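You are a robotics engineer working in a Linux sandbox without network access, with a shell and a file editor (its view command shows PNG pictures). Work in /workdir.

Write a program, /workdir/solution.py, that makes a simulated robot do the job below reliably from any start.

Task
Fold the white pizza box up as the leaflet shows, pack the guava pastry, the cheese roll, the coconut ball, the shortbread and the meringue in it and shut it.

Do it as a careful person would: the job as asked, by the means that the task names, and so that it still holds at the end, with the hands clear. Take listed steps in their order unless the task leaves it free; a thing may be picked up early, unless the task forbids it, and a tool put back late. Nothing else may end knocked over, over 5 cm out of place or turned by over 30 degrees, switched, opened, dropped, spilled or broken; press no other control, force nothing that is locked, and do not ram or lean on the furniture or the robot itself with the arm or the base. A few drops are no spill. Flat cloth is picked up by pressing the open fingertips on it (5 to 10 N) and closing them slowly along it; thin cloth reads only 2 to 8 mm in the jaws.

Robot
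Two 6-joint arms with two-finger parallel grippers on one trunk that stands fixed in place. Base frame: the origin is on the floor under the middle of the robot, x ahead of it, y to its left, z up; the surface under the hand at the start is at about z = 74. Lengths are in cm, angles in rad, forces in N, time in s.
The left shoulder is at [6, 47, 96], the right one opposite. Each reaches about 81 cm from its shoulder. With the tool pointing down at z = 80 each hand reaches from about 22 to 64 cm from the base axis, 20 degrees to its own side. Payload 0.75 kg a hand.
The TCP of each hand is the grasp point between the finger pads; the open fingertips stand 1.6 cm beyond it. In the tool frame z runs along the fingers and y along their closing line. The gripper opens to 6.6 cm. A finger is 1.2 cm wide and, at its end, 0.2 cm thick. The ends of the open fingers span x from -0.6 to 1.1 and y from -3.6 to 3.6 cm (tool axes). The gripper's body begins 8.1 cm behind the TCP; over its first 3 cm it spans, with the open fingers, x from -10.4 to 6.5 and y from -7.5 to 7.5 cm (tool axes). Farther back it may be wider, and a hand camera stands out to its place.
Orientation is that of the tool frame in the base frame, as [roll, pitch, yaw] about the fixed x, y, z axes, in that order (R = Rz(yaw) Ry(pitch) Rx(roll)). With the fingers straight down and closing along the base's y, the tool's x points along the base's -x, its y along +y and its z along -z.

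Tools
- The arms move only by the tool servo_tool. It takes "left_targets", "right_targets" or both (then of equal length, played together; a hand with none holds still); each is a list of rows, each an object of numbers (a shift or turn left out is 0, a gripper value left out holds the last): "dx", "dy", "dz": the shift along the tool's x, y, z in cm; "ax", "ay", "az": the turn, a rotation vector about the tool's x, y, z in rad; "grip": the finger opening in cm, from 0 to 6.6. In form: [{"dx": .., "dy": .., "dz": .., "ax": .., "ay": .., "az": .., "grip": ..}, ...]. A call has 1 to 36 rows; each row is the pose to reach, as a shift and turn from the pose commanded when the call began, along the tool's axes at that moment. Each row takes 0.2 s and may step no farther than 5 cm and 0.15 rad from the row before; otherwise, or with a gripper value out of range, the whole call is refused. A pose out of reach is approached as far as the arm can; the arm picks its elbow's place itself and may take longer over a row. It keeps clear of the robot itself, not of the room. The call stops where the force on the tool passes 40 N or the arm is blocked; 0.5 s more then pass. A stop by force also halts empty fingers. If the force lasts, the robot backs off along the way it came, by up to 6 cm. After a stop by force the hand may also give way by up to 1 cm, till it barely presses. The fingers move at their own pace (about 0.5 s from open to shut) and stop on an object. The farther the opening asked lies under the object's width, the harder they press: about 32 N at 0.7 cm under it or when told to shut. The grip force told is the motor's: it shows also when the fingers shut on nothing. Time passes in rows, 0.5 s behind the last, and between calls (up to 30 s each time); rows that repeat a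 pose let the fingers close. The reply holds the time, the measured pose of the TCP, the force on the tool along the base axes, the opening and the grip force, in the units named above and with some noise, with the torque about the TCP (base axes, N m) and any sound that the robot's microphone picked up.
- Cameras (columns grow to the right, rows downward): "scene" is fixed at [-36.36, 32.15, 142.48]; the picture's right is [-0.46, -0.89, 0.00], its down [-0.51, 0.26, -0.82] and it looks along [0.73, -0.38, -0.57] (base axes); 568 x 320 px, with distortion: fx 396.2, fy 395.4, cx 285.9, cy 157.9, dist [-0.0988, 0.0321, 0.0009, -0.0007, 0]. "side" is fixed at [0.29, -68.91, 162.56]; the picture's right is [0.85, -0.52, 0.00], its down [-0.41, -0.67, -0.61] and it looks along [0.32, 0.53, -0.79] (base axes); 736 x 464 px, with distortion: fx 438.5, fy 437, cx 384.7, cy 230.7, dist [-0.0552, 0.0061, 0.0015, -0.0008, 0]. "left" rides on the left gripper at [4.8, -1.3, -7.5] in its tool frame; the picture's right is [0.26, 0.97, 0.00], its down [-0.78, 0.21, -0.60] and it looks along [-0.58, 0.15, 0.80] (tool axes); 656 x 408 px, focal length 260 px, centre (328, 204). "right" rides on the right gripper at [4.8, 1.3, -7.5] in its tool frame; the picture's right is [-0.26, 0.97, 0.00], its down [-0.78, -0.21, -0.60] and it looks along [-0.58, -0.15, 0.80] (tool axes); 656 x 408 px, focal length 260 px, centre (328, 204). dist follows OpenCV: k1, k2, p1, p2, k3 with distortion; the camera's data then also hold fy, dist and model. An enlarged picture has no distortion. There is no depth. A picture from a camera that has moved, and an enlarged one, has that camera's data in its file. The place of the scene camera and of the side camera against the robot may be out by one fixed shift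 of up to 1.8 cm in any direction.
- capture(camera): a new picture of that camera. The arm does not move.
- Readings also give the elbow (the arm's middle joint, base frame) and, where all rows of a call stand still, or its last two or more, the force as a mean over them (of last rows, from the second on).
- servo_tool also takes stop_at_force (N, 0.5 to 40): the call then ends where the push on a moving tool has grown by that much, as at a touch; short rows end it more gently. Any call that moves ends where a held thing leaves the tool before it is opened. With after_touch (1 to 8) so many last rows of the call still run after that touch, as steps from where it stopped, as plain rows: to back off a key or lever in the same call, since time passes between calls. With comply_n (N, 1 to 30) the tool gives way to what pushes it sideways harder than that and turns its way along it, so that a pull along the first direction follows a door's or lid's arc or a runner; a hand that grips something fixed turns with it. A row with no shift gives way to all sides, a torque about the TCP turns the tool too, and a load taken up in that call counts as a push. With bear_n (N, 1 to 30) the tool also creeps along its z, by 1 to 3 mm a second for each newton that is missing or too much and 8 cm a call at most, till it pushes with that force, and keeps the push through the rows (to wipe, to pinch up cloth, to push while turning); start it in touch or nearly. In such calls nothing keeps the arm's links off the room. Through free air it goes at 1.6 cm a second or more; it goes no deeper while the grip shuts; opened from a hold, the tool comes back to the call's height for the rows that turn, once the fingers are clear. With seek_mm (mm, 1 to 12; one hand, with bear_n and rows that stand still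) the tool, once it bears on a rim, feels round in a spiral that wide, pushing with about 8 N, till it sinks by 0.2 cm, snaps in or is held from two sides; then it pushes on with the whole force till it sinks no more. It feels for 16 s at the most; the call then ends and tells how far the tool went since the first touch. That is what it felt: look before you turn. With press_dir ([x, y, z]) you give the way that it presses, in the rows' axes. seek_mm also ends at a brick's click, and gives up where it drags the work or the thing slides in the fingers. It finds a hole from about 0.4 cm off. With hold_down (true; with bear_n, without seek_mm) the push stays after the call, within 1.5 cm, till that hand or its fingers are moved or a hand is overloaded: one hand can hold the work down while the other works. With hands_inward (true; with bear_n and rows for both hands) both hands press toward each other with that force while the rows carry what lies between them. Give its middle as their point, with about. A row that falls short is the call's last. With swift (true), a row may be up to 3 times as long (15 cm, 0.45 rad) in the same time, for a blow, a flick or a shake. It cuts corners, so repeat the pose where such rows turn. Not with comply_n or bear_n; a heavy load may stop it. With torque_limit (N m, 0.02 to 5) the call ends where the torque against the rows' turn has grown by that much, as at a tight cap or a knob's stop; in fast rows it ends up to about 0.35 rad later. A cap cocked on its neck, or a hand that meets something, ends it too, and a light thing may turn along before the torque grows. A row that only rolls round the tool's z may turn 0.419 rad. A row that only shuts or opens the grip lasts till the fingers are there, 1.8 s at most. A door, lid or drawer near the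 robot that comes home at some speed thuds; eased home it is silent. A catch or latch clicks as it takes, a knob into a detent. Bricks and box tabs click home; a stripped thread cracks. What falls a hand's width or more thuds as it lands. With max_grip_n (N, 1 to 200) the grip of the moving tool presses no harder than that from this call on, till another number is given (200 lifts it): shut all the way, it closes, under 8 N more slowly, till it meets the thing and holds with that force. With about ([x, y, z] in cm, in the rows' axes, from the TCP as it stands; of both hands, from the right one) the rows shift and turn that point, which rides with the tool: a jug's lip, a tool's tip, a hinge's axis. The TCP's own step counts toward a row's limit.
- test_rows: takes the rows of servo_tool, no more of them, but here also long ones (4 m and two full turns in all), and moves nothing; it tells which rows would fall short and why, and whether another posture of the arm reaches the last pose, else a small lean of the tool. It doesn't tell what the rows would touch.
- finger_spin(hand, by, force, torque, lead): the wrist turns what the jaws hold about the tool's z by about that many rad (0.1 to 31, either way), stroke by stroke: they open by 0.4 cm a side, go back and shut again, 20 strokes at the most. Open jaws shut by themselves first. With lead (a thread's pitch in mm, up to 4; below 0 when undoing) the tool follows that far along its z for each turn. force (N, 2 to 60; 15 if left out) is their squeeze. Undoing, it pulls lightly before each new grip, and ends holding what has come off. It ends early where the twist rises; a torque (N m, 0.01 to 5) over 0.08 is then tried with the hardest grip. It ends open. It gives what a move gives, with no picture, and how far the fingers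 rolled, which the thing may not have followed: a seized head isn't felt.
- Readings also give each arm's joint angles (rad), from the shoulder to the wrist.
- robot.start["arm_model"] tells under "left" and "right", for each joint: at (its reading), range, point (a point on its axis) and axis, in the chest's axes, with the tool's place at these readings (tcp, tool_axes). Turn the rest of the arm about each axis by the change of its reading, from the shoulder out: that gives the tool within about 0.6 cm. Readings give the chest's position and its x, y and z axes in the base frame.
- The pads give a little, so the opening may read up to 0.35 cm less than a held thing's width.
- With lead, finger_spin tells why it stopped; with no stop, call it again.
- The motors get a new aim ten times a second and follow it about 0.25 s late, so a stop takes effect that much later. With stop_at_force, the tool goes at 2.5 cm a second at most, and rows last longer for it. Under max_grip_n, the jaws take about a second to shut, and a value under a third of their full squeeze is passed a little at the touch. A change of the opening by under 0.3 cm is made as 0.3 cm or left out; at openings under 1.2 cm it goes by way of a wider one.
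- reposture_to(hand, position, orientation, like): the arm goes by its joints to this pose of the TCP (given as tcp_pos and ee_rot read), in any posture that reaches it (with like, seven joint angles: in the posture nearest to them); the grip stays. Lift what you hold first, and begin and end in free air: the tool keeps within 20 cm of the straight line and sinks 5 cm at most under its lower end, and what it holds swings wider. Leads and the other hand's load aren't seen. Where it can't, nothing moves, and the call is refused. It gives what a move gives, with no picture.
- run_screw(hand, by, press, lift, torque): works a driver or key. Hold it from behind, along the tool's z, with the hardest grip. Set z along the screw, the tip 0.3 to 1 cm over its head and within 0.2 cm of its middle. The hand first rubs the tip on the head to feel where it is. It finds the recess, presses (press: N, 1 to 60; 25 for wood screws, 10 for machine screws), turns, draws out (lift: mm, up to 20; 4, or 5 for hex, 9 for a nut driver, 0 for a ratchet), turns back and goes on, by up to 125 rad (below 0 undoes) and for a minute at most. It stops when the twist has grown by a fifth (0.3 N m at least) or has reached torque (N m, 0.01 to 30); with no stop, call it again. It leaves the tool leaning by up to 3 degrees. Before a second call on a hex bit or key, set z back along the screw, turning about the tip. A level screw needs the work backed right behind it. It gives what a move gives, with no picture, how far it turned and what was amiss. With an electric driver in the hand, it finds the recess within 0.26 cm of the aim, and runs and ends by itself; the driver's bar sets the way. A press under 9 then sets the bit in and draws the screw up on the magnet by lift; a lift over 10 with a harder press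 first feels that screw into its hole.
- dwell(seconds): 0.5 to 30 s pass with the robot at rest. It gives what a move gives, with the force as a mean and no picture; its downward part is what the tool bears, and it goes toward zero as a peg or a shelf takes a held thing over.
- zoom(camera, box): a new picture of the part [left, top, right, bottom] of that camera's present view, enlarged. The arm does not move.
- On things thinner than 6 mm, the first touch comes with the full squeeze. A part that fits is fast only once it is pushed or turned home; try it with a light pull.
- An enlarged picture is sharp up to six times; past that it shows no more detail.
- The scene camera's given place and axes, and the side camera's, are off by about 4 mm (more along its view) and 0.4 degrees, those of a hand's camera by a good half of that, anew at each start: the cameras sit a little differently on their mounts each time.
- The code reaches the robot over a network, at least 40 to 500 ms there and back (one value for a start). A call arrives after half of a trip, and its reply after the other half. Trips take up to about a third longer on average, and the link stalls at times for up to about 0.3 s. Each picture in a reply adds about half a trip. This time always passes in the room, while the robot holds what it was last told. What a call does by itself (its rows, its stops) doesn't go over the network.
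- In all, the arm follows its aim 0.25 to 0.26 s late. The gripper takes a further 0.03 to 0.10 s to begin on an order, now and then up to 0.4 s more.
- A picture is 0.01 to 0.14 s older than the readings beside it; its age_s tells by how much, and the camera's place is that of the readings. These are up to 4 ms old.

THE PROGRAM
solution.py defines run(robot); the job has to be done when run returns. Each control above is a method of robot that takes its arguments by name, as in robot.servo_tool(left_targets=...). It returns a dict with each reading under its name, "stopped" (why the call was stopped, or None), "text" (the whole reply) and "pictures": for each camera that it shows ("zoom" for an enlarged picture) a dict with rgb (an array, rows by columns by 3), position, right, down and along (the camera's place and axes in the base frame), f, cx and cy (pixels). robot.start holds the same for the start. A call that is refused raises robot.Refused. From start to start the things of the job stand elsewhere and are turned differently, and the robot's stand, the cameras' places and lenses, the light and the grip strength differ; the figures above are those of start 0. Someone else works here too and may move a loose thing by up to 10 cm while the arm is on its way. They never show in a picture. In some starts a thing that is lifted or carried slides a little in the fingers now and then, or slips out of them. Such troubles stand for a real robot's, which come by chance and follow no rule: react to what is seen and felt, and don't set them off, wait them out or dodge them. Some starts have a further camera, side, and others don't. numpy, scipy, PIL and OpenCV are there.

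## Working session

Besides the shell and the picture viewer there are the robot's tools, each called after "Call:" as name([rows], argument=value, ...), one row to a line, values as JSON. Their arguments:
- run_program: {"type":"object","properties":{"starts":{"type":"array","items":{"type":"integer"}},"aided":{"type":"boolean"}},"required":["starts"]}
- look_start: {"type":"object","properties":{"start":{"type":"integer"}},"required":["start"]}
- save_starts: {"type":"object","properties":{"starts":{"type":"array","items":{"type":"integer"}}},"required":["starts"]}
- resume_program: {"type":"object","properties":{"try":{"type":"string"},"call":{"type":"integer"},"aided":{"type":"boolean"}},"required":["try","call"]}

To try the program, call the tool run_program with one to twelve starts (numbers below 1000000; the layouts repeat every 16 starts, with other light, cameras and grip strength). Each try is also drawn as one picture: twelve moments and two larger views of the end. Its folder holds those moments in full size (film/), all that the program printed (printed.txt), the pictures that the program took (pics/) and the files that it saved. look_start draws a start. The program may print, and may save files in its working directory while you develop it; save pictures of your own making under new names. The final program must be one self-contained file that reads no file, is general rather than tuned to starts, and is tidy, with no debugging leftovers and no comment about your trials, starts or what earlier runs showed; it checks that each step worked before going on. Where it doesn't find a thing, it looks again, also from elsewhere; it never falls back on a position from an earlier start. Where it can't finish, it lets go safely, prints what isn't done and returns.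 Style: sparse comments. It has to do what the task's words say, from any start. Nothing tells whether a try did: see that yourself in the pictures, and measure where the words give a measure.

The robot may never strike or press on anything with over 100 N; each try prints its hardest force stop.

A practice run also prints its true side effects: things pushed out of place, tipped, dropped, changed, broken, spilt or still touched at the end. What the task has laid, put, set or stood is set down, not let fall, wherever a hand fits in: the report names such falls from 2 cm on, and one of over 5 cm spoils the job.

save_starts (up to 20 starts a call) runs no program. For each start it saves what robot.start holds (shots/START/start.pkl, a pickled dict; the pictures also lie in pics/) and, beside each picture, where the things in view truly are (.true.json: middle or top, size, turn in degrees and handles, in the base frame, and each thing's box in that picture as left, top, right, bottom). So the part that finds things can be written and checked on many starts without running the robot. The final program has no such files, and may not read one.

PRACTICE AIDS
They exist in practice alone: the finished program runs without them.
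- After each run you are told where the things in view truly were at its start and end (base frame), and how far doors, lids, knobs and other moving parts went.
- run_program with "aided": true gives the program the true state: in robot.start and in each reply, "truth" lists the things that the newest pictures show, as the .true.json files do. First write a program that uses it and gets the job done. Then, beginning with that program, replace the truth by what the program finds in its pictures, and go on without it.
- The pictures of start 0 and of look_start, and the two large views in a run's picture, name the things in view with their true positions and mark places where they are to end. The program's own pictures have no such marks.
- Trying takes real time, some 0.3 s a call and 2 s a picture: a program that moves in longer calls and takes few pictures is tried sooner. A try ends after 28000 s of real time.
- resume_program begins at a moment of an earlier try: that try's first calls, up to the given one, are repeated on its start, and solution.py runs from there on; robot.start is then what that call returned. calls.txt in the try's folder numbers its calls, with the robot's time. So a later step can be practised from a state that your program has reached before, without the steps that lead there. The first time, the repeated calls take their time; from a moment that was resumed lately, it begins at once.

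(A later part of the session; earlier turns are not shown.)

```bash
cd /workdir; cat dev/lid.py; cat dev/dbg.py dev/tracing.py; cat solution.py
```

```text
from roll import *

PINCH = np.array([[-1.0, 0, 0], [0, 0, 1], [0, 1, 0]])
PACKING = (32.0, -8.0)
RIM = (-0.5, 9.1, 5.15)
THUMB = (0.0, -28.4, -0.3)


class Shutter(Roller):
    def press_ear(self, name):
        """Bend a back ear as far as it goes, or the back wall would jam under it."""
        arc = ((35, 6.4), (35, 5.0), (41, 3.7), (55, 3.0), (68, 2.8), (85, 2.9), (92, 3.0))
        self.swing_ear(name, (4.6, 7.0), arc, arc[-2:1:-1] + tuple((35, w) for w in np.arange(3.9, 5.8, 0.25)), (84, 76, 68))

    def roomy(self, stops, leans, towards, yaws=range(-135, 181, 45)):
        """Turns of a shut hand that clear the box at all these stops, each a point and the folds then; best first."""
        found = []
        for turn in ((y, k, t) for k in leans for t in towards for y in yaws):
            room = 1.5
            for p, folds in stops:
                room = min(room, leeway({**self.folds, **folds}, frame(upright(*turn), p), 0)) if room > 0.1 else 0
            if room > 0.1:
                found.append((0.01 * turn[1] - room, turn))
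        return [turn for _, turn in sorted(found)]

    def aim_left(self, box, stops, turns):
        """The first of these turns in which the left hand reaches all the stops."""
        arm = self.arms['left']
        for turn in turns:
            poses = [box @ frame(upright(*turn), p) for p, _ in stops]
            if all(off_platform(T) and arm.spans(T) for T in poses) and all(arm.posture(T) is not None for T in poses):
                self.choice = turn
                return upright(*turn)
        return None

    def anchorage(self, point, folds, leans=(12, 20, 26, 31, 36, 42, 48)):
        stops = [(np.array(point) + step, folds) for step in ((0, 0, 0.2), (0, 0.5, 6.5 - 0.7 * point[2]), (0, 7, 8 - 0.7 * point[2]))]
        return stops, self.roomy(stops, leans, (90, 105, 120), (-90, 90, 0))

    def anchor(self, stops, turns, force=15.0):
        """Hold the tray down with the left hand's shut fingertips; gives the way out again."""
        B = self.box()
        R = self.aim_left(B, stops, turns)
        if R is None:
            raise Unfinished('the left hand cannot hold the box')
        way = [B @ frame(R, p) for p, _ in stops]
        self.hop('left', way[2], 0, 11)
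        self.move('left', [(way[1], 0), (raised(way[0], 1), 0), (way[0], 0), (way[0], 0, np.r_[-force * UP, 0, 0, 0])], 2)
        self.note(f'anchor {self.choice}', 'left')
        return [(T, 0) for T in way]

    def flap_hold(self, box, back, lid, lean, grip=0.0, out=0.0):
        F = panel_frames({'back': back, 'lid': lid, 'flap': 90 + lean - back - lid})['flap']
        return box @ F @ frame(PINCH, (5, -34.3 - out, 0)), grip

    def lift_path(self, box):
        """(back, lid, lean) up and down again, with as much lean as the wrist allows."""
        for lean in (54, 49, 44):
            up = [(3, 8, 5), (8, 14, 10), (20, 18, 16), (35, 18, 26), (50, 17, 35), (79, 15, lean)]
            down = [(50, 10, lean), (36, 6, lean), (25, 4, lean)]
            if all(self.reaches('right', self.flap_hold(box, *p)[0]) for p in (up[-1], up[0], down[0], down[-1])):
                return up, down
        return None

    def see_lid(self, guesses):
        self.use('right')
        for _ in range(2):
            self.hop('right', self.box() @ frame(upright(0), (-2, -6, 27) if guesses[0]['back'] < 60 else (-6, 0, 27)), WIDE, 27)
            if self.see('right', guesses):
                return

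    def raise_lid(self):
        """Hold the tray down and lift the lid by its flap until the back wall stands."""
        hold = self.anchorage((-5, -1, THICK), {})
        self.fixed -= {'back', 'lid'}
        for _ in range(4):
            if not self.make_room(PACKING, lambda box: self.lift_path(box) and self.aim_left(box, *hold) is not None, 2.0):
                raise Unfinished('there is no room to raise the lid')
            rest = self.folds['back'], self.folds['lid'], max(0, self.folds['back'] + self.folds['lid'] - 5)
            self.stand_over('right', lambda: self.flap_hold(self.box(), *rest, out=7)[0])
            B, path = self.box(), self.lift_path(self.box())
            if path is None:
                continue
            up, down = path
            way_out = self.anchor(*hold, 20)
            self.move('right', [self.flap_hold(B, *rest, w, out) for w, out in ((WIDE, 0), (4, 0), (2, 0), (1, 0), (0, 0), (0, 0))], 2, max_grip_n=200)
            self.note('pinched')
            if self.move('right', [self.flap_hold(B, *p) for p in up if sum(p[:2]) > sum(rest[:2])], 1.4, 0.08):
                self.note('lifted')
                self.move('right', [self.flap_hold(B, *p) for p in down], 1.8)
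            T = self.arms['right'].pose(self.arms['right'].aim)
            self.move('right', [(T, 2), (T, 4), (T, WIDE), (T @ frame(p=[0, 0, -7]), WIDE)])
            self.move('left', way_out)
            self.note('raised')
            self.see_lid([{'back': a, 'lid': 4, 'flap': 80} for a in (25, 12, 38, 0)])
            if self.folds['back'] + self.folds['lid'] > 13:
                return
        raise Unfinished('the lid does not stay up')

    def behind_lid(self, box, back, lid, force=0.0):
        """The shut fingertips on the lid's outer face."""
        pitch = np.interp(back + lid, [35, 70, 120, 150], [68, 62, 50, 30])
        F = panel_frames({'back': back, 'lid': lid})['lid']
        return box @ frame(upright(0, pitch, -90), apply(F, THUMB)), 0.0, np.r_[-force * UP, 0, 0, 0]

    def before_flap(self, box, R, lid, flap):
        """The shut fingertips on the flap's outer face near its edge, but above the rim."""
        F = panel_frames({'back': 90, 'lid': lid - 3, 'flap': flap})['flap']
        p = apply(F, [RIM[0], -36.0, -THICK / 2]) + [0, 0.43, -0.25]
        return frame(R, apply(box, [*p[:2], max(p[2], 5.9)])), 0.0

    def bring_lid_down(self):
        """The right hand pushes the lid over while the left holds the tray, then tucks the flap in."""
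        B, rest, over = self.box(), np.array([15.0, 1.0]), np.array([88.0, 33.0])
        way_out = self.anchor(*self.anchorage(RIM, {'back': 88, 'lid': 50}, (30, 36, 42)), 14)
        self.hop('right', frame(p=-8 * B[:3, 1]) @ self.behind_lid(B, *rest)[0], 0, 23)
        self.note('behind')
        self.move('right', [self.behind_lid(B, *(rest + u * (over - rest))) for u in np.linspace(0, 1, 14)], 1.5)
        self.note('over')
        self.move('right', [self.behind_lid(B, 88, lid) for lid in (42, 50, 58, 67)], 0.7)
        self.note('wings')
        tip = way_out[0][0]
        self.move('left', [(tip, 0), (frame(p=B[:3, 1] + UP) @ tip, 0)] + [self.before_flap(B, tip[:3, :3], 67, a) for a in (65, 85, 104)], 0.8)
        self.note('tucked', 'left')

        def lower(lids, more):
            self.send({'right': self.plan(self.arms['right'], [self.behind_lid(B, 88, a) for a in lids]),
                       'left': self.plan(self.arms['left'], [self.before_flap(B, tip[:3, :3], a, min(107, 186 - a) + more) for a in lids])})
            self.note('lowered')

        for more in (0, 6, 12):
            lower(np.linspace(67, 85, 16), more)
            if self.error('right')[2] < 0.65:
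                break
            lower(np.linspace(84, 69, 8), more)
        self.move('left', [(frame(p=2 * B[:3, 1] + UP) @ tip, 0), way_out[-1]])
        self.move('right', [self.behind_lid(B, 88, 90)] + [self.behind_lid(B, 88, 90, 8)] * 3, 0.5)
        self.note('pressed')
        T = self.behind_lid(B, 88, 90)[0]
        self.move('right', [(raised(T, by), 0) for by in (0, 1, 2, 3, 5, 7)], 1.0)
        self.move('right', [(frame(p=-8 * B[:3, 1] + 18 * UP) @ T, WIDE)])
        self.note('shut')

    def shut_lid(self):
        self.see_lid([{'back': self.folds['back']}])
        for _ in range(4):
            self.bring_lid_down()
            self.see_lid([dict(zip(('back', 'lid', 'flap', 'wing+', 'wing-'), (*a, 87, 87)))
                          for a in ((89, 90, 90), (87, 80, 80), (87, 82, 45), (80, 60, 80), (65, 35, 80), (40, 12, 80))])
            self.note('seen')
            if self.folds['back'] + self.folds['lid'] > 174:
                return
        raise Unfinished('the lid does not stay shut')
from rig import *
import pickle
from PIL import Image
np.set_printoptions(precision=2,suppress=True,linewidth=200)
NAMES={'front wall':'front','wall top':'top','inner wall':'inner','back wall':'back','lid':'lid','lid flap':'flap','left side':'side+','right side':'side-','left front ear':'fear+','right front ear':'fear-','left back ear':'bear+','right back ear':'bear-','left lid wing':'wing+','right lid wing':'wing-'}
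def tbox(truth):
    for t in truth:
        if t['name']=='white pizza box': return np.array([*t['centre'][:2],np.radians((t['yaw']%360)-180)]),t['centre'][2],t['tilt']
    return None
def tfolds(truth): return {NAMES[t['name'][16:]]:t['now'] for t in truth if 'now' in t and t['name'][16:] in NAMES}
def draw(view,pose,folds={},k=1):
    im=cv2.resize(view.rgb,None,fx=k,fy=k,interpolation=cv2.INTER_CUBIC)
    idx,loc,uv,n,kind=visible_edges(view,pose,folds)
    for p,c in zip(uv,kind): cv2.circle(im,(int((p[0]+.5)*k*8-4),int((p[1]+.5)*k*8-4)),6,[(255,0,0),(0,0,255),(255,0,255)][c],-1,cv2.LINE_AA,3)
    return im
LOG=None
def log(*a):
    global LOG
    LOG=LOG or open('log.txt','w')
    print(*a,file=LOG,flush=True)
def state(g,tag='',side='right'):
    tr=g.reply.get('truth',[]); b=tbox(tr); B=g.box(); a=g.arms[side]
    log(f'{tag:10s} t={g.reply["clock"]:.0f} tip',apply(inv(B),a.pose()[:3,3]),'err',B[:3,:3].T@g.error(side)[:3],'F',B[:3,:3].T@a.force,'w',a.opening,g.reply[side+'_grip_force'],
        'box',b and (b[0][:2],round(np.degrees(b[0][2])),b[1],b[2]),{k:v for k,v in tfolds(tr).items() if abs(v)>0.5},[l for l in g.reply['text'].split('\n') if 'sound' in l or 'heard' in l or 'click' in l] or '')
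def snap(g,cam,at,half=16,name=None):
    v=View(g.robot.start['pictures'][cam]) if not hasattr(g,'cams') else g.cams[cam]
    p=apply(g.box(),at); u=v.project(v.pose,p); r=v.K[0,0]*half/np.linalg.norm(p-v.pose[:3,3]); ry=r*v.h/v.w
    return g.robot.zoom(camera=cam,box=[int(max(0,u[0]-r)),int(max(0,u[1]-ry)),int(min(v.w,u[0]+r)),int(min(v.h,u[1]+ry))])
def hand(g,p,yaw=0,tilt=(0,0,0)):
    return g.box()@frame(rv(np.radians(tilt))@rv([0,0,np.radians(yaw)])@DOWN,p)
def calibrate(g,truth):
    g.x[BOX]=tbox(truth)[0]
    for k,(p,yaw,tilt) in enumerate((([0,-4,18],0,(0,0,0)),([-2,-12,12],90,(0,0,0)),([-6,0,8],90,(10,25,0)),([4,8,9],-90,(-15,-15,0)),([-4,-4,8],0,(0,0,0)))):
        g.travel('right',hand(g,p,yaw,tilt),6.6)
        v=g.picture('right')
        if k==0: log('mount',g.fit_mount('right',v),g.x[6:9])
        ok=g.look('right',v); f=g.seen[1]
        log(ok,f['count'],round(f['share'],2),round(f['surprise'],1),'dq',np.degrees(g.x[:6]),g.x[6:9],g.x[14:15],g.x[BOX],'qerr',np.degrees(g.arms['right'].q-g.arms['right'].aim),g.arms['right'].way,g.error('right')[:3])

class Counted:
    def __init__(s,robot,n=0): s._r=robot; s.n=n; s.start=robot.start; s.Refused=robot.Refused
    def __getattr__(s,k):
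        f=getattr(s._r,k)
        def call(**kw):
            s.n+=1
            return f(**kw)
        return call
def ckpt(g,name):
    d={k:v for k,v in g.__dict__.items() if k not in('robot','seen')}
    d.setdefault('cams',{c:View(p) for c,p in g.robot.start['pictures'].items() if c in CAM})
    pickle.dump((g.robot.n,d),open(f'ck_{name}.pkl','wb')); log('CKPT',name,'call',g.robot.n)
def restore(robot,run,name,cls=None):
    import glob
    n,d=pickle.load(open(glob.glob(f'/workdir/runs/{run}*/ck_{name}.pkl')[0],'rb'))
    cls=cls or Rig; g=cls.__new__(cls); g.__dict__.update(d); g.robot=Counted(robot,n); g.store(g.x,g.P); return g
def state(g,tag='',side='right'):
    tr=g.reply.get('truth',[]); b=tbox(tr); B=g.box(); a=g.arms[side]; T=inv(B)@a.pose()
    known={'clock','chest position','chest axes'}
    extra=[l for l in g.reply['text'].split('\n') if not l.startswith(('left_','right_','clock','chest','right joints','left joints'))]
    log(f'{tag:9s} #{getattr(g.robot,"n",0)} tips',apply(T,[0,a.opening/2,0]),apply(T,[0,-a.opening/2,0]),'err',(B[:3,:3].T@g.error(side)[:3]).round(1),'F',(B[:3,:3].T@a.force).round(0),'w',a.opening,g.reply[side+'_grip_force'],
        'box',b and (*b[0][:2].tolist(),round(np.degrees(b[0][2])),b[1],b[2]),{k:round(v,1) for k,v in tfolds(tr).items() if abs(v)>0.25},extra or '')
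def state(g,tag='',side='right'):
    tr=g.reply.get('truth',[]); b=tbox(tr); B=g.box(); a=g.arms[side]; T=inv(B)@a.pose()
    extra=[l[:70] for l in g.reply['text'].split('\n') if not l.startswith(('left_','right_','clock','chest','right joints','left joints','stops so far'))]
    log(f'{tag:9s} #{getattr(g.robot,"n",0)} t{g.reply["clock"]:.0f} tips',apply(T,[0.,a.opening/2,0]),apply(T,[0.,-a.opening/2,0]),'err',(B[:3,:3].T@g.error(side)[:3]).round(1),'F',(B[:3,:3].T@a.force).round(0),'w',a.opening,g.reply[side+'_grip_force'],
        'box',b and (*b[0][:2].tolist(),round(np.degrees(b[0][2])),b[1],b[2]),{k:round(v,1) for k,v in tfolds(tr).items() if abs(v)>0.25},extra or '')
def pinch(g,c,u,a,w,back=0.5,z=0.28,grip=None,yaw=None,roll=0):
    """inner tip 'back' behind crease point c, outward direction u, tilt a"""
    u=np.array([*u,0.]); R=rv(np.cross(u,UP)*np.radians(a))
    p=np.array([*c,z])-back*u+R@u*w/2
    yaw=(0 if abs(u[1])>0.5 else 90) if yaw is None else yaw
    return g.box()@frame(R@rv(u*np.radians(roll))@rv([0,0,np.radians(yaw)])@DOWN,p),w if grip is None else grip
def sync(g):
    b=tbox(g.reply.get('truth',[]))
    if b: g.x[BOX][:2]=b[0][:2]+g.off if hasattr(g,'off') else b[0][:2]
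    if b and abs(g.x[BOX][2]-b[0][2])>0.01: g.x[BOX][2]=b[0][2]
def fold(g,n): return tfolds(g.reply.get('truth',[])).get(n,np.nan)
_state=state
def state(g,tag='',side='right'):
    _state(g,tag,side); save(g)
def save(g):
    if not hasattr(g,'cams'): g.cams={c:View(p) for c,p in g.robot.start['pictures'].items() if c in CAM}
    for v in g.cams.values(): v.rgb=None
    d={k:v for k,v in g.__dict__.items() if k not in('robot','seen','trace','reply')}
    pickle.dump((g.robot.n,d),open(f'ck_{g.robot.n}.pkl','wb'))
_restore=restore
def restore(robot,run,name,cls=None):
    g=_restore(robot,run,name,cls); g.reply=robot.start; return g
def corner(L,th):
    t=np.radians(th); return np.array([L*np.cos(t)+0.14*np.sin(t),0.14+L*np.sin(t)-0.14*np.cos(t)])
def stuck(L,d,th0,phi0,th):
    I=np.array([-d,0.28]); p=np.radians(phi0); s=(corner(L,th0)-I)@[-np.sin(p),np.cos(p)]
    v=corner(L,th)-I; phi=np.arctan2(v[1],v[0])-np.arcsin(s/np.linalg.norm(v))
    return np.degrees(phi),np.sqrt(v@v-s*s)-0.094*max(s,0)
SPOT={'side+':((11.15,0),(1,0),4.8),'side-':((-11.15,0),(-1,0),4.8),'wing+':((10.65,-25),(1,0),4.05),'wing-':((-10.65,-25),(-1,0),4.05),'flap':((0,-32.78),(0,-1),4.12),'inner':((0,15.14),(0,1),4.58)}
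def restore(robot,run,name,cls=None):
    g=_restore(robot,run,name,cls); g.reply=robot.start
    for a in g.arms.values():
        if not hasattr(a,'push'): a.push=np.zeros(6); a.led=np.zeros(6)
    return g
DATA=[]
def rec(g,side='right'):
    a=g.arms[side]
    DATA.append((a.aim+a.led+a.bias+a.band*a.way,a.q,a.force,np.array(g.reply[side+'_ft_torque']),a.chain(a.q)[1],a.way.copy(),a.push,g.reply['stopped']))
    pickle.dump(DATA,open('data.pkl','wb'))

def _state(g,tag='',side='right'):
    tr=g.reply.get('truth',[]); b=tbox(tr); B=g.box(); a=g.arms[side]; T=inv(B)@a.pose()
    extra=[l[:110] for l in g.reply['text'].split('\n') if l and not l.startswith(('left_','right_','clock','chest','right joints','left joints','stops so far'))]
    f=lambda v,n=1:'('+' '.join(f'{x:.{n}f}' for x in v)+')'
    log(f'{tag:9s} #{getattr(g.robot,"n",0)} t{g.reply["clock"]:.0f} {side[0]}',f(apply(T,[0.,a.opening/2,0])),f(apply(T,[0.,-a.opening/2,0])),'e'+f(B[:3,:3].T@g.error(side)[:3]),'F'+f(B[:3,:3].T@a.force,0),f'w{a.opening:.2f}/{g.reply[side+"_grip_force"]:.0f}',
        'box'+f([*b[0][:2],np.degrees(b[0][2]),b[1]-74.1,b[2]]) if b else '',' '.join(f'{k}={v:.0f}' for k,v in tfolds(tr).items() if abs(v)>2),*extra)
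class Timeout(BaseException): pass
class Counted:
    def __init__(s,robot,n=0,limit=3600): s._r=robot; s.n=n; s.start=robot.start; s.Refused=robot.Refused; s.until=time.time()+limit
    def __getattr__(s,k):
        f=getattr(s._r,k)
        def call(**kw):
            if time.time()>s.until: raise Timeout()
            s.n+=1
            return f(**kw)
        return call
from dbg import *
import dbg
def traced(cls):
    class T(cls):
        def note(s,tag,side='right'): dbg._state(s,tag,side); s.keep()
        def note_seen(s,side,seen):
            T={t['name']:t for t in s.reply.get('truth',[])}; b=tbox(s.reply.get('truth',[])); o=s.x[BOX][:2]-b[0][:2] if b else getattr(s,'o',np.zeros(2)); s.o=o
            log(f'   spot {side[0]} #{s.robot.n}',' | '.join(f'{n[:3]}{"*"*(n in s.packed)} ({p[0]:.1f} {p[1]:.1f} {np.degrees(p[2]):.0f}) m{p[3]:.2f}'+(' e(%.1f %.1f)'%tuple(p[:2]-o-T[n]['centre'][:2]) if n in T else '') for n,p in seen.items()))
        def keep(s):
            if isinstance(s.robot,Counted):
                d={k:v for k,v in s.__dict__.items() if k not in('robot','seen','reply','shots')}
                pickle.dump((s.robot.n,d),open(f'ck_{s.robot.n}.pkl','wb'))
        def best_fit(s,side,view,guesses,*a,**k):
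            x0=s.x.copy(); P0=s.P.copy(); ok=super().best_fit(side,view,guesses,*a,**k); f=s.seen[1]; tr=s.reply.get('truth',[]); b=tbox(tr); tf=tfolds(tr)
            if f:
                fo=dict(zip(FOLDS,f['x'][FOLD])); e=f['x'][BOX]-b[0] if b else np.zeros(3)
                log(f'   {"ok" if ok else "NO"} {side[0]} #{s.robot.n} n{f["count"]} s{f["share"]:.2f} u{f["surprise"]:.0f} at({f["x"][BOX][0]:.1f} {f["x"][BOX][1]:.1f} {np.degrees(f["x"][BOX][2]):.1f}) off({e[0]:.1f} {e[1]:.1f} {np.degrees(e[2]):.1f})',' '.join(f'{k}={v:.0f}'+(f'!{tf[k]:.0f}' if k in tf and abs(tf[k]-v)>3 else '') for k,v in fo.items() if abs(v-x0[FOLD][FOLDS.index(k)])>1.5 or f['before'][FOLD,FOLD][FOLDS.index(k)].max()>20 or abs(tf.get(k,v)-v)>3))
            else: log('   NO fit')
            pickle.dump(dict(side=side,rgb=cv2.imencode('.jpg',view.rgb,[cv2.IMWRITE_JPEG_QUALITY,97])[1],K=view.K,x=x0,P=P0,q=s.arms[side].q,w=s.arms[side].opening,truth=tr,guesses=guesses[:40],fixed=set(s.fixed),load=s.load),open(f'look_{s.robot.n}.pkl','wb'))
            return ok
    return T
def guard(f):
    import traceback; t=time.time(); log('begin',time.strftime('%T'))
    try: f()
    except (Exception,Timeout): log(traceback.format_exc()[-900:])
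    log('end',time.strftime('%T'),round(time.time()-t),'cpu',round(time.process_time()))
import sys; sys.path[:0]=['/workdir/dev','/workdir/exp']
from tracing import *
from job import *
def run(robot):
    g=traced(Job)(Counted(robot))
    guard(lambda: log('LEFT',g.work()))
```

```bash
cd /workdir; cat lg.py; python3 lg.py 051_start36 386 404 'back lid flap wing+ wing- bear+ bear-' | cut -c1-230; echo; python3 lg.py 051_start36 568 600 'back lid flap wing+ wing- bear+ bear-' | cut -c1-250
```

```text
import sys,re
run,a,b=sys.argv[1],int(sys.argv[2]),int(sys.argv[3]); keep=sys.argv[4].split(',') if len(sys.argv)>4 else None; skip=sys.argv[5].split(',') if len(sys.argv)>5 else []
n=0
for l in open(f'/workdir/runs/{run}/log.txt'):
    m=re.search(r'#(\d+)',l); n=int(m.group(1)) if m else n
    if not a<=n<=b or any(l.strip().startswith(k) for k in skip): continue
    l=l.rstrip()
    if keep: l=re.sub(r' ([a-z]+)([+-]?)=[-0-9!]+',lambda m:m.group(0) if m.group(1) in keep else '',l)
    l=re.sub(r' t\d+ ',' ',l); l=re.sub(r'\) \([^)]*\) e',') e',l) if re.search(r'w-?0\.0',l) else l
    l=l.replace('-0.0','0').replace(' 0.0 0.0)',')').replace(' 0.1 0.0)',')').replace('0.0','0'); l=re.sub(r' +',' ',l)
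    print(l[:230])
 ok r #387 n126 s0.98 u0 at(40.8 -23.9 0.5) off(-0.8 -1.2 -1.5)
carried box #390 r (7.7 -2.8 7.6) (14.3 -2.8 7.6) e(-0.2 0.2 -0.2) F(-0 -0 -4) w6.58/0 box(32.3 -11.4 1.0)
 ok r #391 n127 s0.98 u0 at(31.7 -12.4 0.2) off(-0.6 -1.0 -0.8)
 ok r #393 n85 s0.85 u0 at(31.7 -12.4 0.2) off(-0.6 -1.0 -0.8)
anchor (0, 12, 105) #395 l (-4.5 -1.1 0.3) e(0.5 -0.1 -0.2) F(7 -17 21) w00/26 box(32.3 -11.4 1.0)
pinched #396 r (4.8 -32.5 1.6) (4.8 -32.7 1.6) e(-0.2 0.2 -0.1) F(0 -0 5) w0.18/33 box(32.3 -11.4 1.0)
lifted #397 r (4.9 -7.8 23.8) (4.9 -7.9 23.9) e(-0.1 0.2 -0.2) F(-11 -12 -6) w0.18/33 box(32.3 -11.3 1.0)
raised #400 r (5.5 -21.2 13.7) (5.4 -25.0 19.0) e(0.5 0.1 0.3) F(-5 -4 0) w6.58/0 box(32.3 -11.3 2.0)
 ok r #403 n320 s0.93 u1 at(31.7 -12.0 0.5) off(-0.6 -0.7 -1.5)
DONE raising the lid #403 r (-1.7 -3.4 27.4) (-1.9 -10 27.4) e(0.3 -0.3 0.4) F(5 5 2) w6.58/0 box(32.3 -11.3 2.0)

 spot r #568
 spot r #570
DONE packing the pastries #570 r (-4.1 -17.8 14.2) (-8.3 -22.9 14.1) e(0 0.1 0.2) F(1 1 3) w6.58/0 box(32.3 -11.2 2.0)
 ok r #572 n306 s0.93 u1 at(31.7 -12.0 0.5) off(-0.6 -0.8 -1.5)
anchor (-90, 30, 90) #574 l (-0.2 9.2 5.3) e(0.3 0.1 -0.1) F(0 2 19) w07/0 box(32.3 -11.2 2.0)
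behind #575 r (0.2 -35.6 4.3) e(0.2 0.2 -0.6) F(-3 1 4) w00/24 box(32.3 -11.2 2.0)
over #576 r (0 -3.0 17.4) e(0 -0.1 0.4) F(-4 -4 1) w00/25 box(32.3 -11.2 2.0)
wings #577 r (0.1 2.7 11.8) e(0.1 0 0.6) F(-5 -7 2) w00/25 box(32.3 -11.2 2.0)
tucked #578 l (-0.2 8.2 9.4) e(0.2 0.2 -0.2) F(-5 9 1) w06/0 box(32.3 -11.2 2.0)
lowered #579 r (0.4 4.1 7.8) e(0.4 0.1 0.9) F(-4 -6 2) w00/26 box(32.5 -11.4 1.0)
lowered #580 r (-0.2 2.9 11.0) e(-0.2 -0.1 0.3) F(5 5 -4) w00/25 box(32.5 -11.8 1.0)
lowered #581 r (0.6 3.9 8.2) e(0.6 -0.1 1.2) F(-6 -14 14) w00/25 box(33.1 -11.8 1.0)
lowered #582 r (0.2 2.6 10.8) e(0.2 -0.3 0.2) F(5 4 -4) w00/26 box(33.0 -12.2 1.0)
lowered #583 r (0.8 3.6 8.2) e(0.8 -0.4 1.3) F(-7 -19 16) w00/26 box(33.2 -12.1 1.0)
lowered #584 r (0.1 2.5 10.8) e(0.1 -0.4 0.1) F(6 4 -5) w00/24 box(33.1 -12.4 1.0)
pressed #586 r (0.7 4.8 7.8) e(0.7 0.7 2.1) F(-1 -4 24) w00/25 box(33.7 -11.2 0)
shut #588 r (-0.1 -1.4 25.6) (-0.1 -7.1 22.4) e(-0.1 -0.4 0.3) F(0 -0 -4) w6.57/0 box(33.2 -11.9 1.0)
 NO r #591 n374 s0.65 u3 at(32.7 -12.6 -0.3) off(-0.5 -0.7 -1.3)
 NO r #591 n245 s0.56 u3 at(32.5 -13.5 -0.2) off(-0.7 -1.6 -1.2)
 NO r #591 n113 s08 u2 at(56.8 -35.4 -0.2) off(23.6 -23.5 -1.2)
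 NO r #593 n33 s0.26 u1 at(25.6 -11.0 -39.4) off(-7.6 0.9 -40.4)
 NO r #595 n46 s0.34 u1 at(30.6 -15.2 15.0) off(-2.6 -3.3 14.0)
 NO r #597 n82 s0.41 u1 at(32.6 -13.9 -0.5) off(-0.6 -2.0 -1.5)
 NO r #599 n74 s0.31 u1 at(29.1 -13.8 -0.4) off(-4.1 -1.9 -1.4)
```

```bash
cd /workdir; cat dev/sim.py; cat exp/t12.py; cat exp/t16.py
```

```text
"""Local stand-in built from my own measurements; for designing motions only."""
import mujoco, pickle, copy
from arm import *
from util import truth as layout_truth
def fmt(v): return ' '.join(f'{x:.6g}' for x in np.ravel(v))
def quat(R): q=Rot.from_matrix(R).as_quat(); return fmt(np.r_[q[3],q[:3]])
FING=[(x,y,z) for z,xs,ys in((1.6,(-.21,.8),(0,.2)),(-3.4,(-1.96,1.79),(.47,2.4)),(-5,(-2.4,2.1),(.62,3.0)),(-8,(-2.4,2.0),(.9,3.0))) for x in xs for y in ys]
class Refused(Exception): pass
class Sim:
    Refused=Refused
    def __init__(s,start=11,box=(39.5,-35,0),rest={},k=.8,mu=.62,mut=.45,muc=.45,kear=None,klid=None,extra='',soft=.5,peaks={},strength={'inner':1.1},lock=(),load=0):
        st=pickle.load(open(f'/workdir/shots/{start}/start.pkl','rb')); s.start=st
        s.arms={a:Arm(a,st) for a in('left','right')}
        meshes=''.join(f'<mesh name="{n}" vertex="{fmt([[x/100,y/100,z/100] for x,y in v[3] for z in(-.14,.14)])}"/>' for n,v in PANELS.items())
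        meshes+=''.join(f'<mesh name="f{g}" vertex="{fmt(np.array(FING)*[1,g,1]/100)}"/>' for g in(1,-1))
        s.k={}
        PARTS={'base':[[(-11.15,-9.65),(11.15,-9.65),(11.15,8.75),(-11.15,8.75)]]+[[(a,c),(b,c),(b,d),(a,d)] for a,b,c,d in((-11.15,11.15,9.2,9.65),(-4.34,4.34,8.75,9.2),(7.96,11.15,8.75,9.2),(-11.15,-7.96,8.75,9.2))],
               'inner':[PANELS['inner'][3]]+[[(g*4.4,19.6),(g*7.9,19.6),(g*7.75,20.02),(g*4.55,20.02)] for g in(1,-1)]}
        for n,ps in PARTS.items(): meshes+=''.join(f'<mesh name="{n}{i}" vertex="{fmt([[x/100,y/100,z/100] for x,y in p for z in(-.14,.14)])}"/>' for i,p in enumerate(ps))
        def geoms(n): return ''.join(f'<geom name="{m if i else n}" type="mesh" mesh="{m}" density="1800" friction="{muc}" contype="1" conaffinity="3"/>' for i,m in enumerate([f'{n}{i}' for i in range(len(PARTS[n]))] if n in PARTS else [n]))
        def panel(n):
            par,pt,way,poly=PANELS[n]; j='<freejoint name="box"/>'
            if par:
                a=np.array(poly); on=a[abs((a-pt)@way)<.12]; ln=np.ptp(on@[way[1],-way[0]])
                s.k[n]=kk=(kear if kear and 'ear' in n else klid if klid and n in('back','lid') else k*ln/18.8*strength.get(n,1))*0.573
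                j=f'<joint name="{n}" pos="{fmt([pt[0]/100,pt[1]/100,0])}" axis="{way[1]} {-way[0]} 0" stiffness="{kk}" damping="{kk*.012}" armature="4e-4" range="-.7 2.7" frictionloss="{5 if n in lock else kk*.026}" solreffriction="0.003 1" solimpfriction=".999 .999 .001"/>'
            pos=f'pos="{box[0]/100} {box[1]/100} 0.7414" quat="{quat(rv([0,0,np.radians(box[2])]))}"' if not par else ''
            return f'<body name="{n}" {pos}>{j}{geoms(n)}'+(f'<geom type="sphere" size=".001" mass="{load*9.81}" contype="0" conaffinity="0"/>' if load and not par else '')+''.join(panel(c) for c in PANELS if PANELS[c][0]==n)+'</body>'
        def armxml(a):
            A=s.arms[a]; x=''
            for i in range(6):
                K=STIFFNESS[i]/100; J=[.3,.8,.6,.1,.3,.02][i]
                x+=f'<body gravcomp="1"><inertial pos="{fmt(A.point[i]/100)}" mass=".05" diaginertia="1e-4 1e-4 1e-4"/><joint name="{a}{i}" pos="{fmt(A.point[i]/100)}" axis="{fmt(A.axis[i])}" ref="{A.at[i]}" armature="{J}" damping="{2*np.sqrt(K*J)*1.2}" frictionloss="{K*A.band[i]*.8}" solreffriction="0.004 1" solimpfriction=".99 .99 .001"/>'
            c=f'contype="2" conaffinity="7" priority="1" friction="{mu}"'
            x+=f'<body name="{a}hand" gravcomp="1" pos="{fmt(A.home[:3,3]/100)}" quat="{quat(A.home[:3,:3])}"><geom name="{a}palm" type="box" size=".035 .075 .015" pos="-0.005 0 -.096" mass=".3" {c}/><geom name="{a}cam" type="box" size=".014 .014 .014" pos=".051 {.013 if a=="right" else -.013} -.085" mass=".01" {c}/><geom name="{a}dcam" type="box" size=".033 .024 .024" pos="-.072 0 -.122" mass=".01" {c}/><geom name="{a}back" type="box" size=".035 .035 .06" pos="0 0 -.17" mass=".01" {c}/>'
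            for g in(1,-1): x+=f'<body name="{a}f{g}" gravcomp="1"><joint name="{a}f{g}" type="slide" axis="0 {g} 0" armature=".5" damping="80" frictionloss=".5"/><geom name="{a}f{g}" type="mesh" mesh="f{g}" mass=".05" {c}/></body>'
            return x+'</body>'*7
        xml=f'''<mujoco><compiler angle="radian"/><option timestep="0.001" gravity="0 0 -1" integrator="implicitfast" cone="elliptic" impratio="10"><flag multiccd="enable"/></option>
<default><geom solref="0.004 1" solimp=".95 .99 .001"/></default><asset>{meshes}</asset><worldbody><geom name="table" type="plane" size="2 2 .1" pos="0 0 .74" priority="2" friction="{mut}" contype="4" conaffinity="3"/>
<geom name="platform" type="box" size=".15 .7 .04" pos="0.01 0 .87" contype="4" conaffinity="3"/>{extra}{panel('base')}{armxml('left')}{armxml('right')}</worldbody>
<contact>{''.join(f'<exclude body1="{a}f1" body2="{a}f-1"/>' for a in s.arms)}</contact><equality>{''.join(f'<joint joint1="{a}f1" joint2="{a}f-1" solref="0.003 1" solimp=".99 .99 .001"/>' for a in s.arms)}</equality></mujoco>'''
        s.m=m=mujoco.MjModel.from_xml_string(xml); s.d=d=mujoco.MjData(m)
        s.names=[n for n in PANELS if n!='base']; s.qa=np.array([m.joint(n).qposadr[0] for n in s.names])
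        s.ji=np.array([m.joint(n).id for n in s.names]); s.k0=m.jnt_stiffness[s.ji].copy(); s.soft=soft; s.hook=None
        s.peak=np.array([np.radians((peaks.get(n) or (rest[n]+7.5)/.57) if rest.get(n) else 16.5) for n in s.names])
        d.qpos[s.qa]=[np.radians(rest.get(n,0)) for n in s.names]
        s.J={a:(np.array([m.joint(f'{a}{i}').qposadr[0] for i in range(6)]),np.array([m.joint(f'{a}{i}').dofadr[0] for i in range(6)])) for a in s.arms}
        s.G={a:(np.array([m.joint(f'{a}f{g}').qposadr[0] for g in(1,-1)]),np.array([m.joint(f'{a}f{g}').dofadr[0] for g in(1,-1)])) for a in s.arms}
        s.cmd={}; s.grip={}; s.gcur={}; s.gmax={}; s.gf={}; s.tau={}; s.T={}
        for a,A in s.arms.items():
            d.qpos[s.J[a][0]]=A.q; d.qpos[s.G[a][0]]=.033; s.cmd[a]=A.q.copy(); s.grip[a]=s.gcur[a]=6.6; s.gmax[a]=32; s.T[a]=A.chain(A.q)[0]
        s.n=0; s.frames=[]; s.touch={}; s.locked=False; s.step(100)
    def put(s,a,q):
        s.d.qpos[s.J[a][0]]=q; s.cmd[a]=q.copy(); s.T[a]=s.arms[a].chain(q)[0]
    def step(s,n,to={}):
        m,d=s.m,s.d; q0={a:s.cmd[a].copy() for a in to}
        for i in range(n//2):
            for a in s.arms:
                if a in to: s.cmd[a]=q0[a]+(to[a]-q0[a])*(2*i+2)/n
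                s.tau[a]=d.qfrc_applied[s.J[a][1]]=STIFFNESS/100*(s.cmd[a]-d.qpos[s.J[a][0]])
                s.gcur[a]+=min(.026,max(-.026 if s.gmax[a]>=8 else -.004,s.grip[a]-s.gcur[a]))
                s.gf[a]=f=min(32,max(-s.gmax[a],46*(s.gcur[a]-200*d.qpos[s.G[a][0][0]]))); d.qfrc_applied[s.G[a][1]]=f
            if i%5==0:
                s.peak=np.maximum(s.peak,d.qpos[s.qa])
                m.qpos_spring[s.qa]=r=.53*(s.peak-np.radians(16.5)); m.jnt_stiffness[s.ji]=s.k0*np.radians(16.5)/(s.peak-r)
            mujoco.mj_step(m,d,2)
            if s.hook and i%50==49: s.hook(s)
        for c in s.contacts():
            if any(k in c[0]+c[1] for k in('palm','cam','tback','platform')) or('left' in c[0]+c[1] and 'right' in c[0]+c[1]): s.touch[c[:2]]=max(s.touch.get(c[:2],0),c[2])
        s.frames.append((d.time,d.qpos.copy()))
    def contacts(s,least=.3):
        out={}; f=np.zeros(6)
        for i in range(s.d.ncon):
            c=s.d.contact[i]; mujoco.mj_contactForce(s.m,s.d,i,f); k=(s.m.geom(c.geom1).name,s.m.geom(c.geom2).name); out[k]=out.get(k,0)+f[0]
        return [(*k,round(v,1)) for k,v in out.items() if v>least]
    def forces(s,geom):
        B=s.boxframe(); f=np.zeros(6); out={}
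        for i in range(s.d.ncon):
            c=s.d.contact[i]; n=(s.m.geom(c.geom1).name,s.m.geom(c.geom2).name)
            if geom in n:
                mujoco.mj_contactForce(s.m,s.d,i,f); w=B[:3,:3].T@(c.frame.reshape(3,3).T@f[:3])*(1 if n[0]==geom else -1); o=n[1] if n[0]==geom else n[0]
                if f[0]>.05: e=out.setdefault(o,[np.zeros(3),np.zeros(3),0,np.zeros(3)]); e[0]+=w; e[1]+=apply(inv(B),c.pos*100)*f[0]; e[2]+=f[0]; e[3]+=B[:3,:3].T@c.frame[:3]*(1 if n[0]==geom else -1)*f[0]
        return {o:(e[0],e[1]/e[2],e[3]/e[2]) for o,e in out.items()}
    def folds(s): return dict(zip(s.names,np.degrees(s.d.qpos[s.qa])))
    def boxframe(s):
        b=s.d.body('base'); return frame(b.xmat.reshape(3,3).copy(),b.xpos*100)@frame(p=[0,0,-.14])
    def wrench(s,a):
        J=s.arms[a].chain(s.d.qpos[s.J[a][0]])[1]*np.array([.01]*3+[1]*3)[:,None]; return -np.linalg.solve(J.T,s.tau[a])
    def reply(s,stopped=None):
        r={'stopped':stopped,'text':stopped or '','clock':s.d.time,'pictures':{}}
        for a,A in s.arms.items():
            q=s.d.qpos[s.J[a][0]]; T=A.chain(q)[0]; w=s.wrench(a)
            r.update({a+'_tcp_pos':T[:3,3],a+'_ee_rot':Rot.from_matrix(T[:3,:3]).as_euler('xyz'),a+'_joint angles':np.insert(q,2,0),a+'_wrist_force':w[:3],a+'_ft_torque':w[3:],a+'_opening':round(200*s.d.qpos[s.G[a][0][0]],2),a+'_grip_force':round(max(0,-s.gf[a]),1)})
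        f=s.folds()
        if not s.locked and f['top']>80 and f['top']+f['inner']>176 and f['front']>85: s.locked=True; r['text']+='\nheard: click'
        B=s.boxframe(); r['truth']=[{'name':'white pizza box','centre':np.round(B[:3,3]+[0,0,.14],1).tolist(),'yaw':np.degrees(np.arctan2(B[1,0],B[0,0]))+180,'tilt':round(np.degrees(np.arccos(min(1,B[2,2]))))}]
        from dbg import NAMES
        f=s.folds(); r['truth']+=[{'name':'white pizza box '+k,'now':float(f[v])} for k,v in NAMES.items()]
        return r
    def dwell(s,seconds): s.step(int(seconds*1000)); return s.reply()
    def servo_tool(s,left_targets=None,right_targets=None,max_grip_n=None,**kw):
        s.n+=1; rows={a:r for a,r in(('left',left_targets),('right',right_targets)) if r}; T0={a:s.T[a] for a in rows}
        for a in rows:
            if max_grip_n: s.gmax[a]=min(32,max_grip_n)
            P=[frame()]+[frame(rv([r['ax'],r['ay'],r['az']]),[r['dx'],r['dy'],r['dz']]) for r in rows[a]]
            for p,q in zip(P,P[1:]):
                e=gap(p,q)
                if np.linalg.norm(e[:3])>5 or np.linalg.norm(e[3:])>.15 or len(P)>37: raise Refused(str(e))
        for k in range(len(next(iter(rows.values())))):
            to={}
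            for a in rows:
                r=rows[a][k]; s.T[a]=T0[a]@frame(rv([r['ax'],r['ay'],r['az']]),[r['dx'],r['dy'],r['dz']]); to[a]=s.arms[a].invert(s.T[a],s.cmd[a])[0]; s.grip[a]=r['grip']
            s.step(200,to)
            for a in rows:
                J=s.arms[a].chain(s.d.qpos[s.J[a][0]])[1]*np.array([.01]*3+[1]*3)[:,None]
                if np.linalg.norm(np.linalg.solve(J.T,s.tau[a]-(s.m.dof_damping*s.d.qvel)[s.J[a][1]])[:3])>45:
                    for b in rows: s.put(b,s.d.qpos[s.J[b][0]].copy())
                    s.step(400); return s.reply('force limit')
        s.step(400); return s.reply()
    def film(s,times,views=((0,0),),name='/workdir/v.png',centre=(0,8,5),scale=11,size=260,cols=6):
        d=mujoco.MjData(s.m); tiles=[]; ts=np.array([f[0] for f in s.frames]); B0=None
        for t in times:
            d.qpos[:]=s.frames[abs(ts-t).argmin()][1]; mujoco.mj_kinematics(s.m,d); b=d.body('base')
            if B0 is None: B0=frame(rv([0,0,np.arctan2(b.xmat[3],b.xmat[0])]),[*(b.xpos[:2]*100),74])
            for az,el in views:
                im=np.full((size,size,3),255,np.uint8); R=rv([0,0,np.radians(az)])@rv([0,np.radians(el),0]); ex,ey=R[:,1]*-1,-R[:,2]
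                px=lambda P:(np.c_[(P-centre)@ex,(P-centre)@ey]*scale*8+size*4).astype(np.int32)
                if el==0: cv2.line(im,(0,int(size/2+centre[2]*scale)),(size,int(size/2+centre[2]*scale)),(0,160,160))
                def body(n,P,col):
                    b=d.body(n); cv2.polylines(im,[cv2.convexHull(px(apply(inv(B0)@frame(b.xmat.reshape(3,3),b.xpos*100),P)))],True,col,1,cv2.LINE_AA,3)
                for n,v in PANELS.items(): body(n,[[x,y,z] for x,y in v[3] for z in(-.14,.14)],(200,120,0) if 'ear' in n else (170,170,170) if 'side' in n else (0,150,0) if 'wing' in n else (0,0,0))
                for a,col in(('right',(220,0,0)),('left',(0,0,220))):
                    for g in(1,-1): body(f'{a}f{g}',np.array(FING)*[1,g,1],col)
                    body(a+'hand',[[x,y,z] for x in(-4,3) for y in(-7.5,7.5) for z in(-11.1,-8.1)],col); body(a+'hand',[[x,y,z] for x in(-10.4,-4) for y in(-2.4,2.4) for z in(-14.6,-9.8)],col)
                cv2.putText(im,f'{t:.1f}',(3,12),0,.4,(0,0,0)); im[-1]=im[:,-1]=0; tiles.append(im)
        while len(tiles)%cols: tiles.append(tiles[0]*0+255)
        cv2.imwrite(name,np.vstack([np.hstack(tiles[i:i+cols]) for i in range(0,len(tiles),cols)])[...,::-1])
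def local(cls,**kw):
    import dbg
    dbg.LOG=__import__('sys').stdout; dbg.save=lambda g:None
    s=Sim(**kw); s.start=dict(s.start,**s.reply()); g=cls(s)
    from rig import BOX,FOLD,FOLDS
    def look(*a,**k):
        B=s.boxframe(); g.x[BOX]=[B[0,3],B[1,3],np.arctan2(B[1,0],B[0,0])]; f=s.folds(); g.x[FOLD]=[f[n] for n in FOLDS]; g.seen=(None,None); return True
    g.look=g.see=look; look(); g.room=np.full((170,320),50.); g.table_edge=15.; g.robot=s; return s,g
import sys; sys.path[:0]=['/workdir/dev']
import dbg,sim,time
from tracing import *
from lid import *
def make(muc=.45,box=(37,-16,0),wing=78,flap=66,bear=63,back=0,lid=0,peaks={},**kw):
    s,g=sim.local(traced(Shutter),muc=muc,box=box,rest={'side+':89,'side-':89,'fear+':90,'fear-':90,'bear+':bear,'bear-':bear,'top':88,'inner':92,'front':90,'wing+':wing,'wing-':wing,'flap':flap,'back':back,'lid':lid},
        peaks={'side+':147,'side-':147,'top':147,'inner':147,'fear+':128,'fear-':128,**peaks},lock=('front','top','inner'),**kw)
    g.shot=lambda side:None; g.search=lambda *a:True; g.best_fit=lambda *a:True
    dbg.tfolds0=dbg.tfolds; dbg.tfolds=lambda t:{k:v for k,v in dbg.tfolds0(t).items() if k not in('front','top','inner','fear+','fear-')}
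    return s,g
if __name__=='__main__':
    s,g=make(**eval(f'dict({sys.argv[1]})'))
    g.park('left'); exec(sys.argv[2]); print(s.touch,s.d.time)
import sys; sys.path[:0]=['/workdir/dev']
import dbg,sim,time
from tracing import *
from job import *
def make(cls,box=(39,-27,5),mu=.45,muf=.62,**kw):
    s,g=sim.local(cls,muc=mu,mu=muf,box=box,**kw)
    see=g.see
    def look(*a,**k): return see()
    g.see=g.glance=look; g.shot=lambda side:None; g.search=lambda *a,**k:True; g.best_fit=lambda *a:True
    g.survey=lambda:None; g.pack=lambda:None; g.keep=lambda:None
    return s,g
s,g=make(traced(Job),**eval(f'dict({sys.argv[1]})'))
guard(lambda: log('LEFT',g.work(),s.touch))
```

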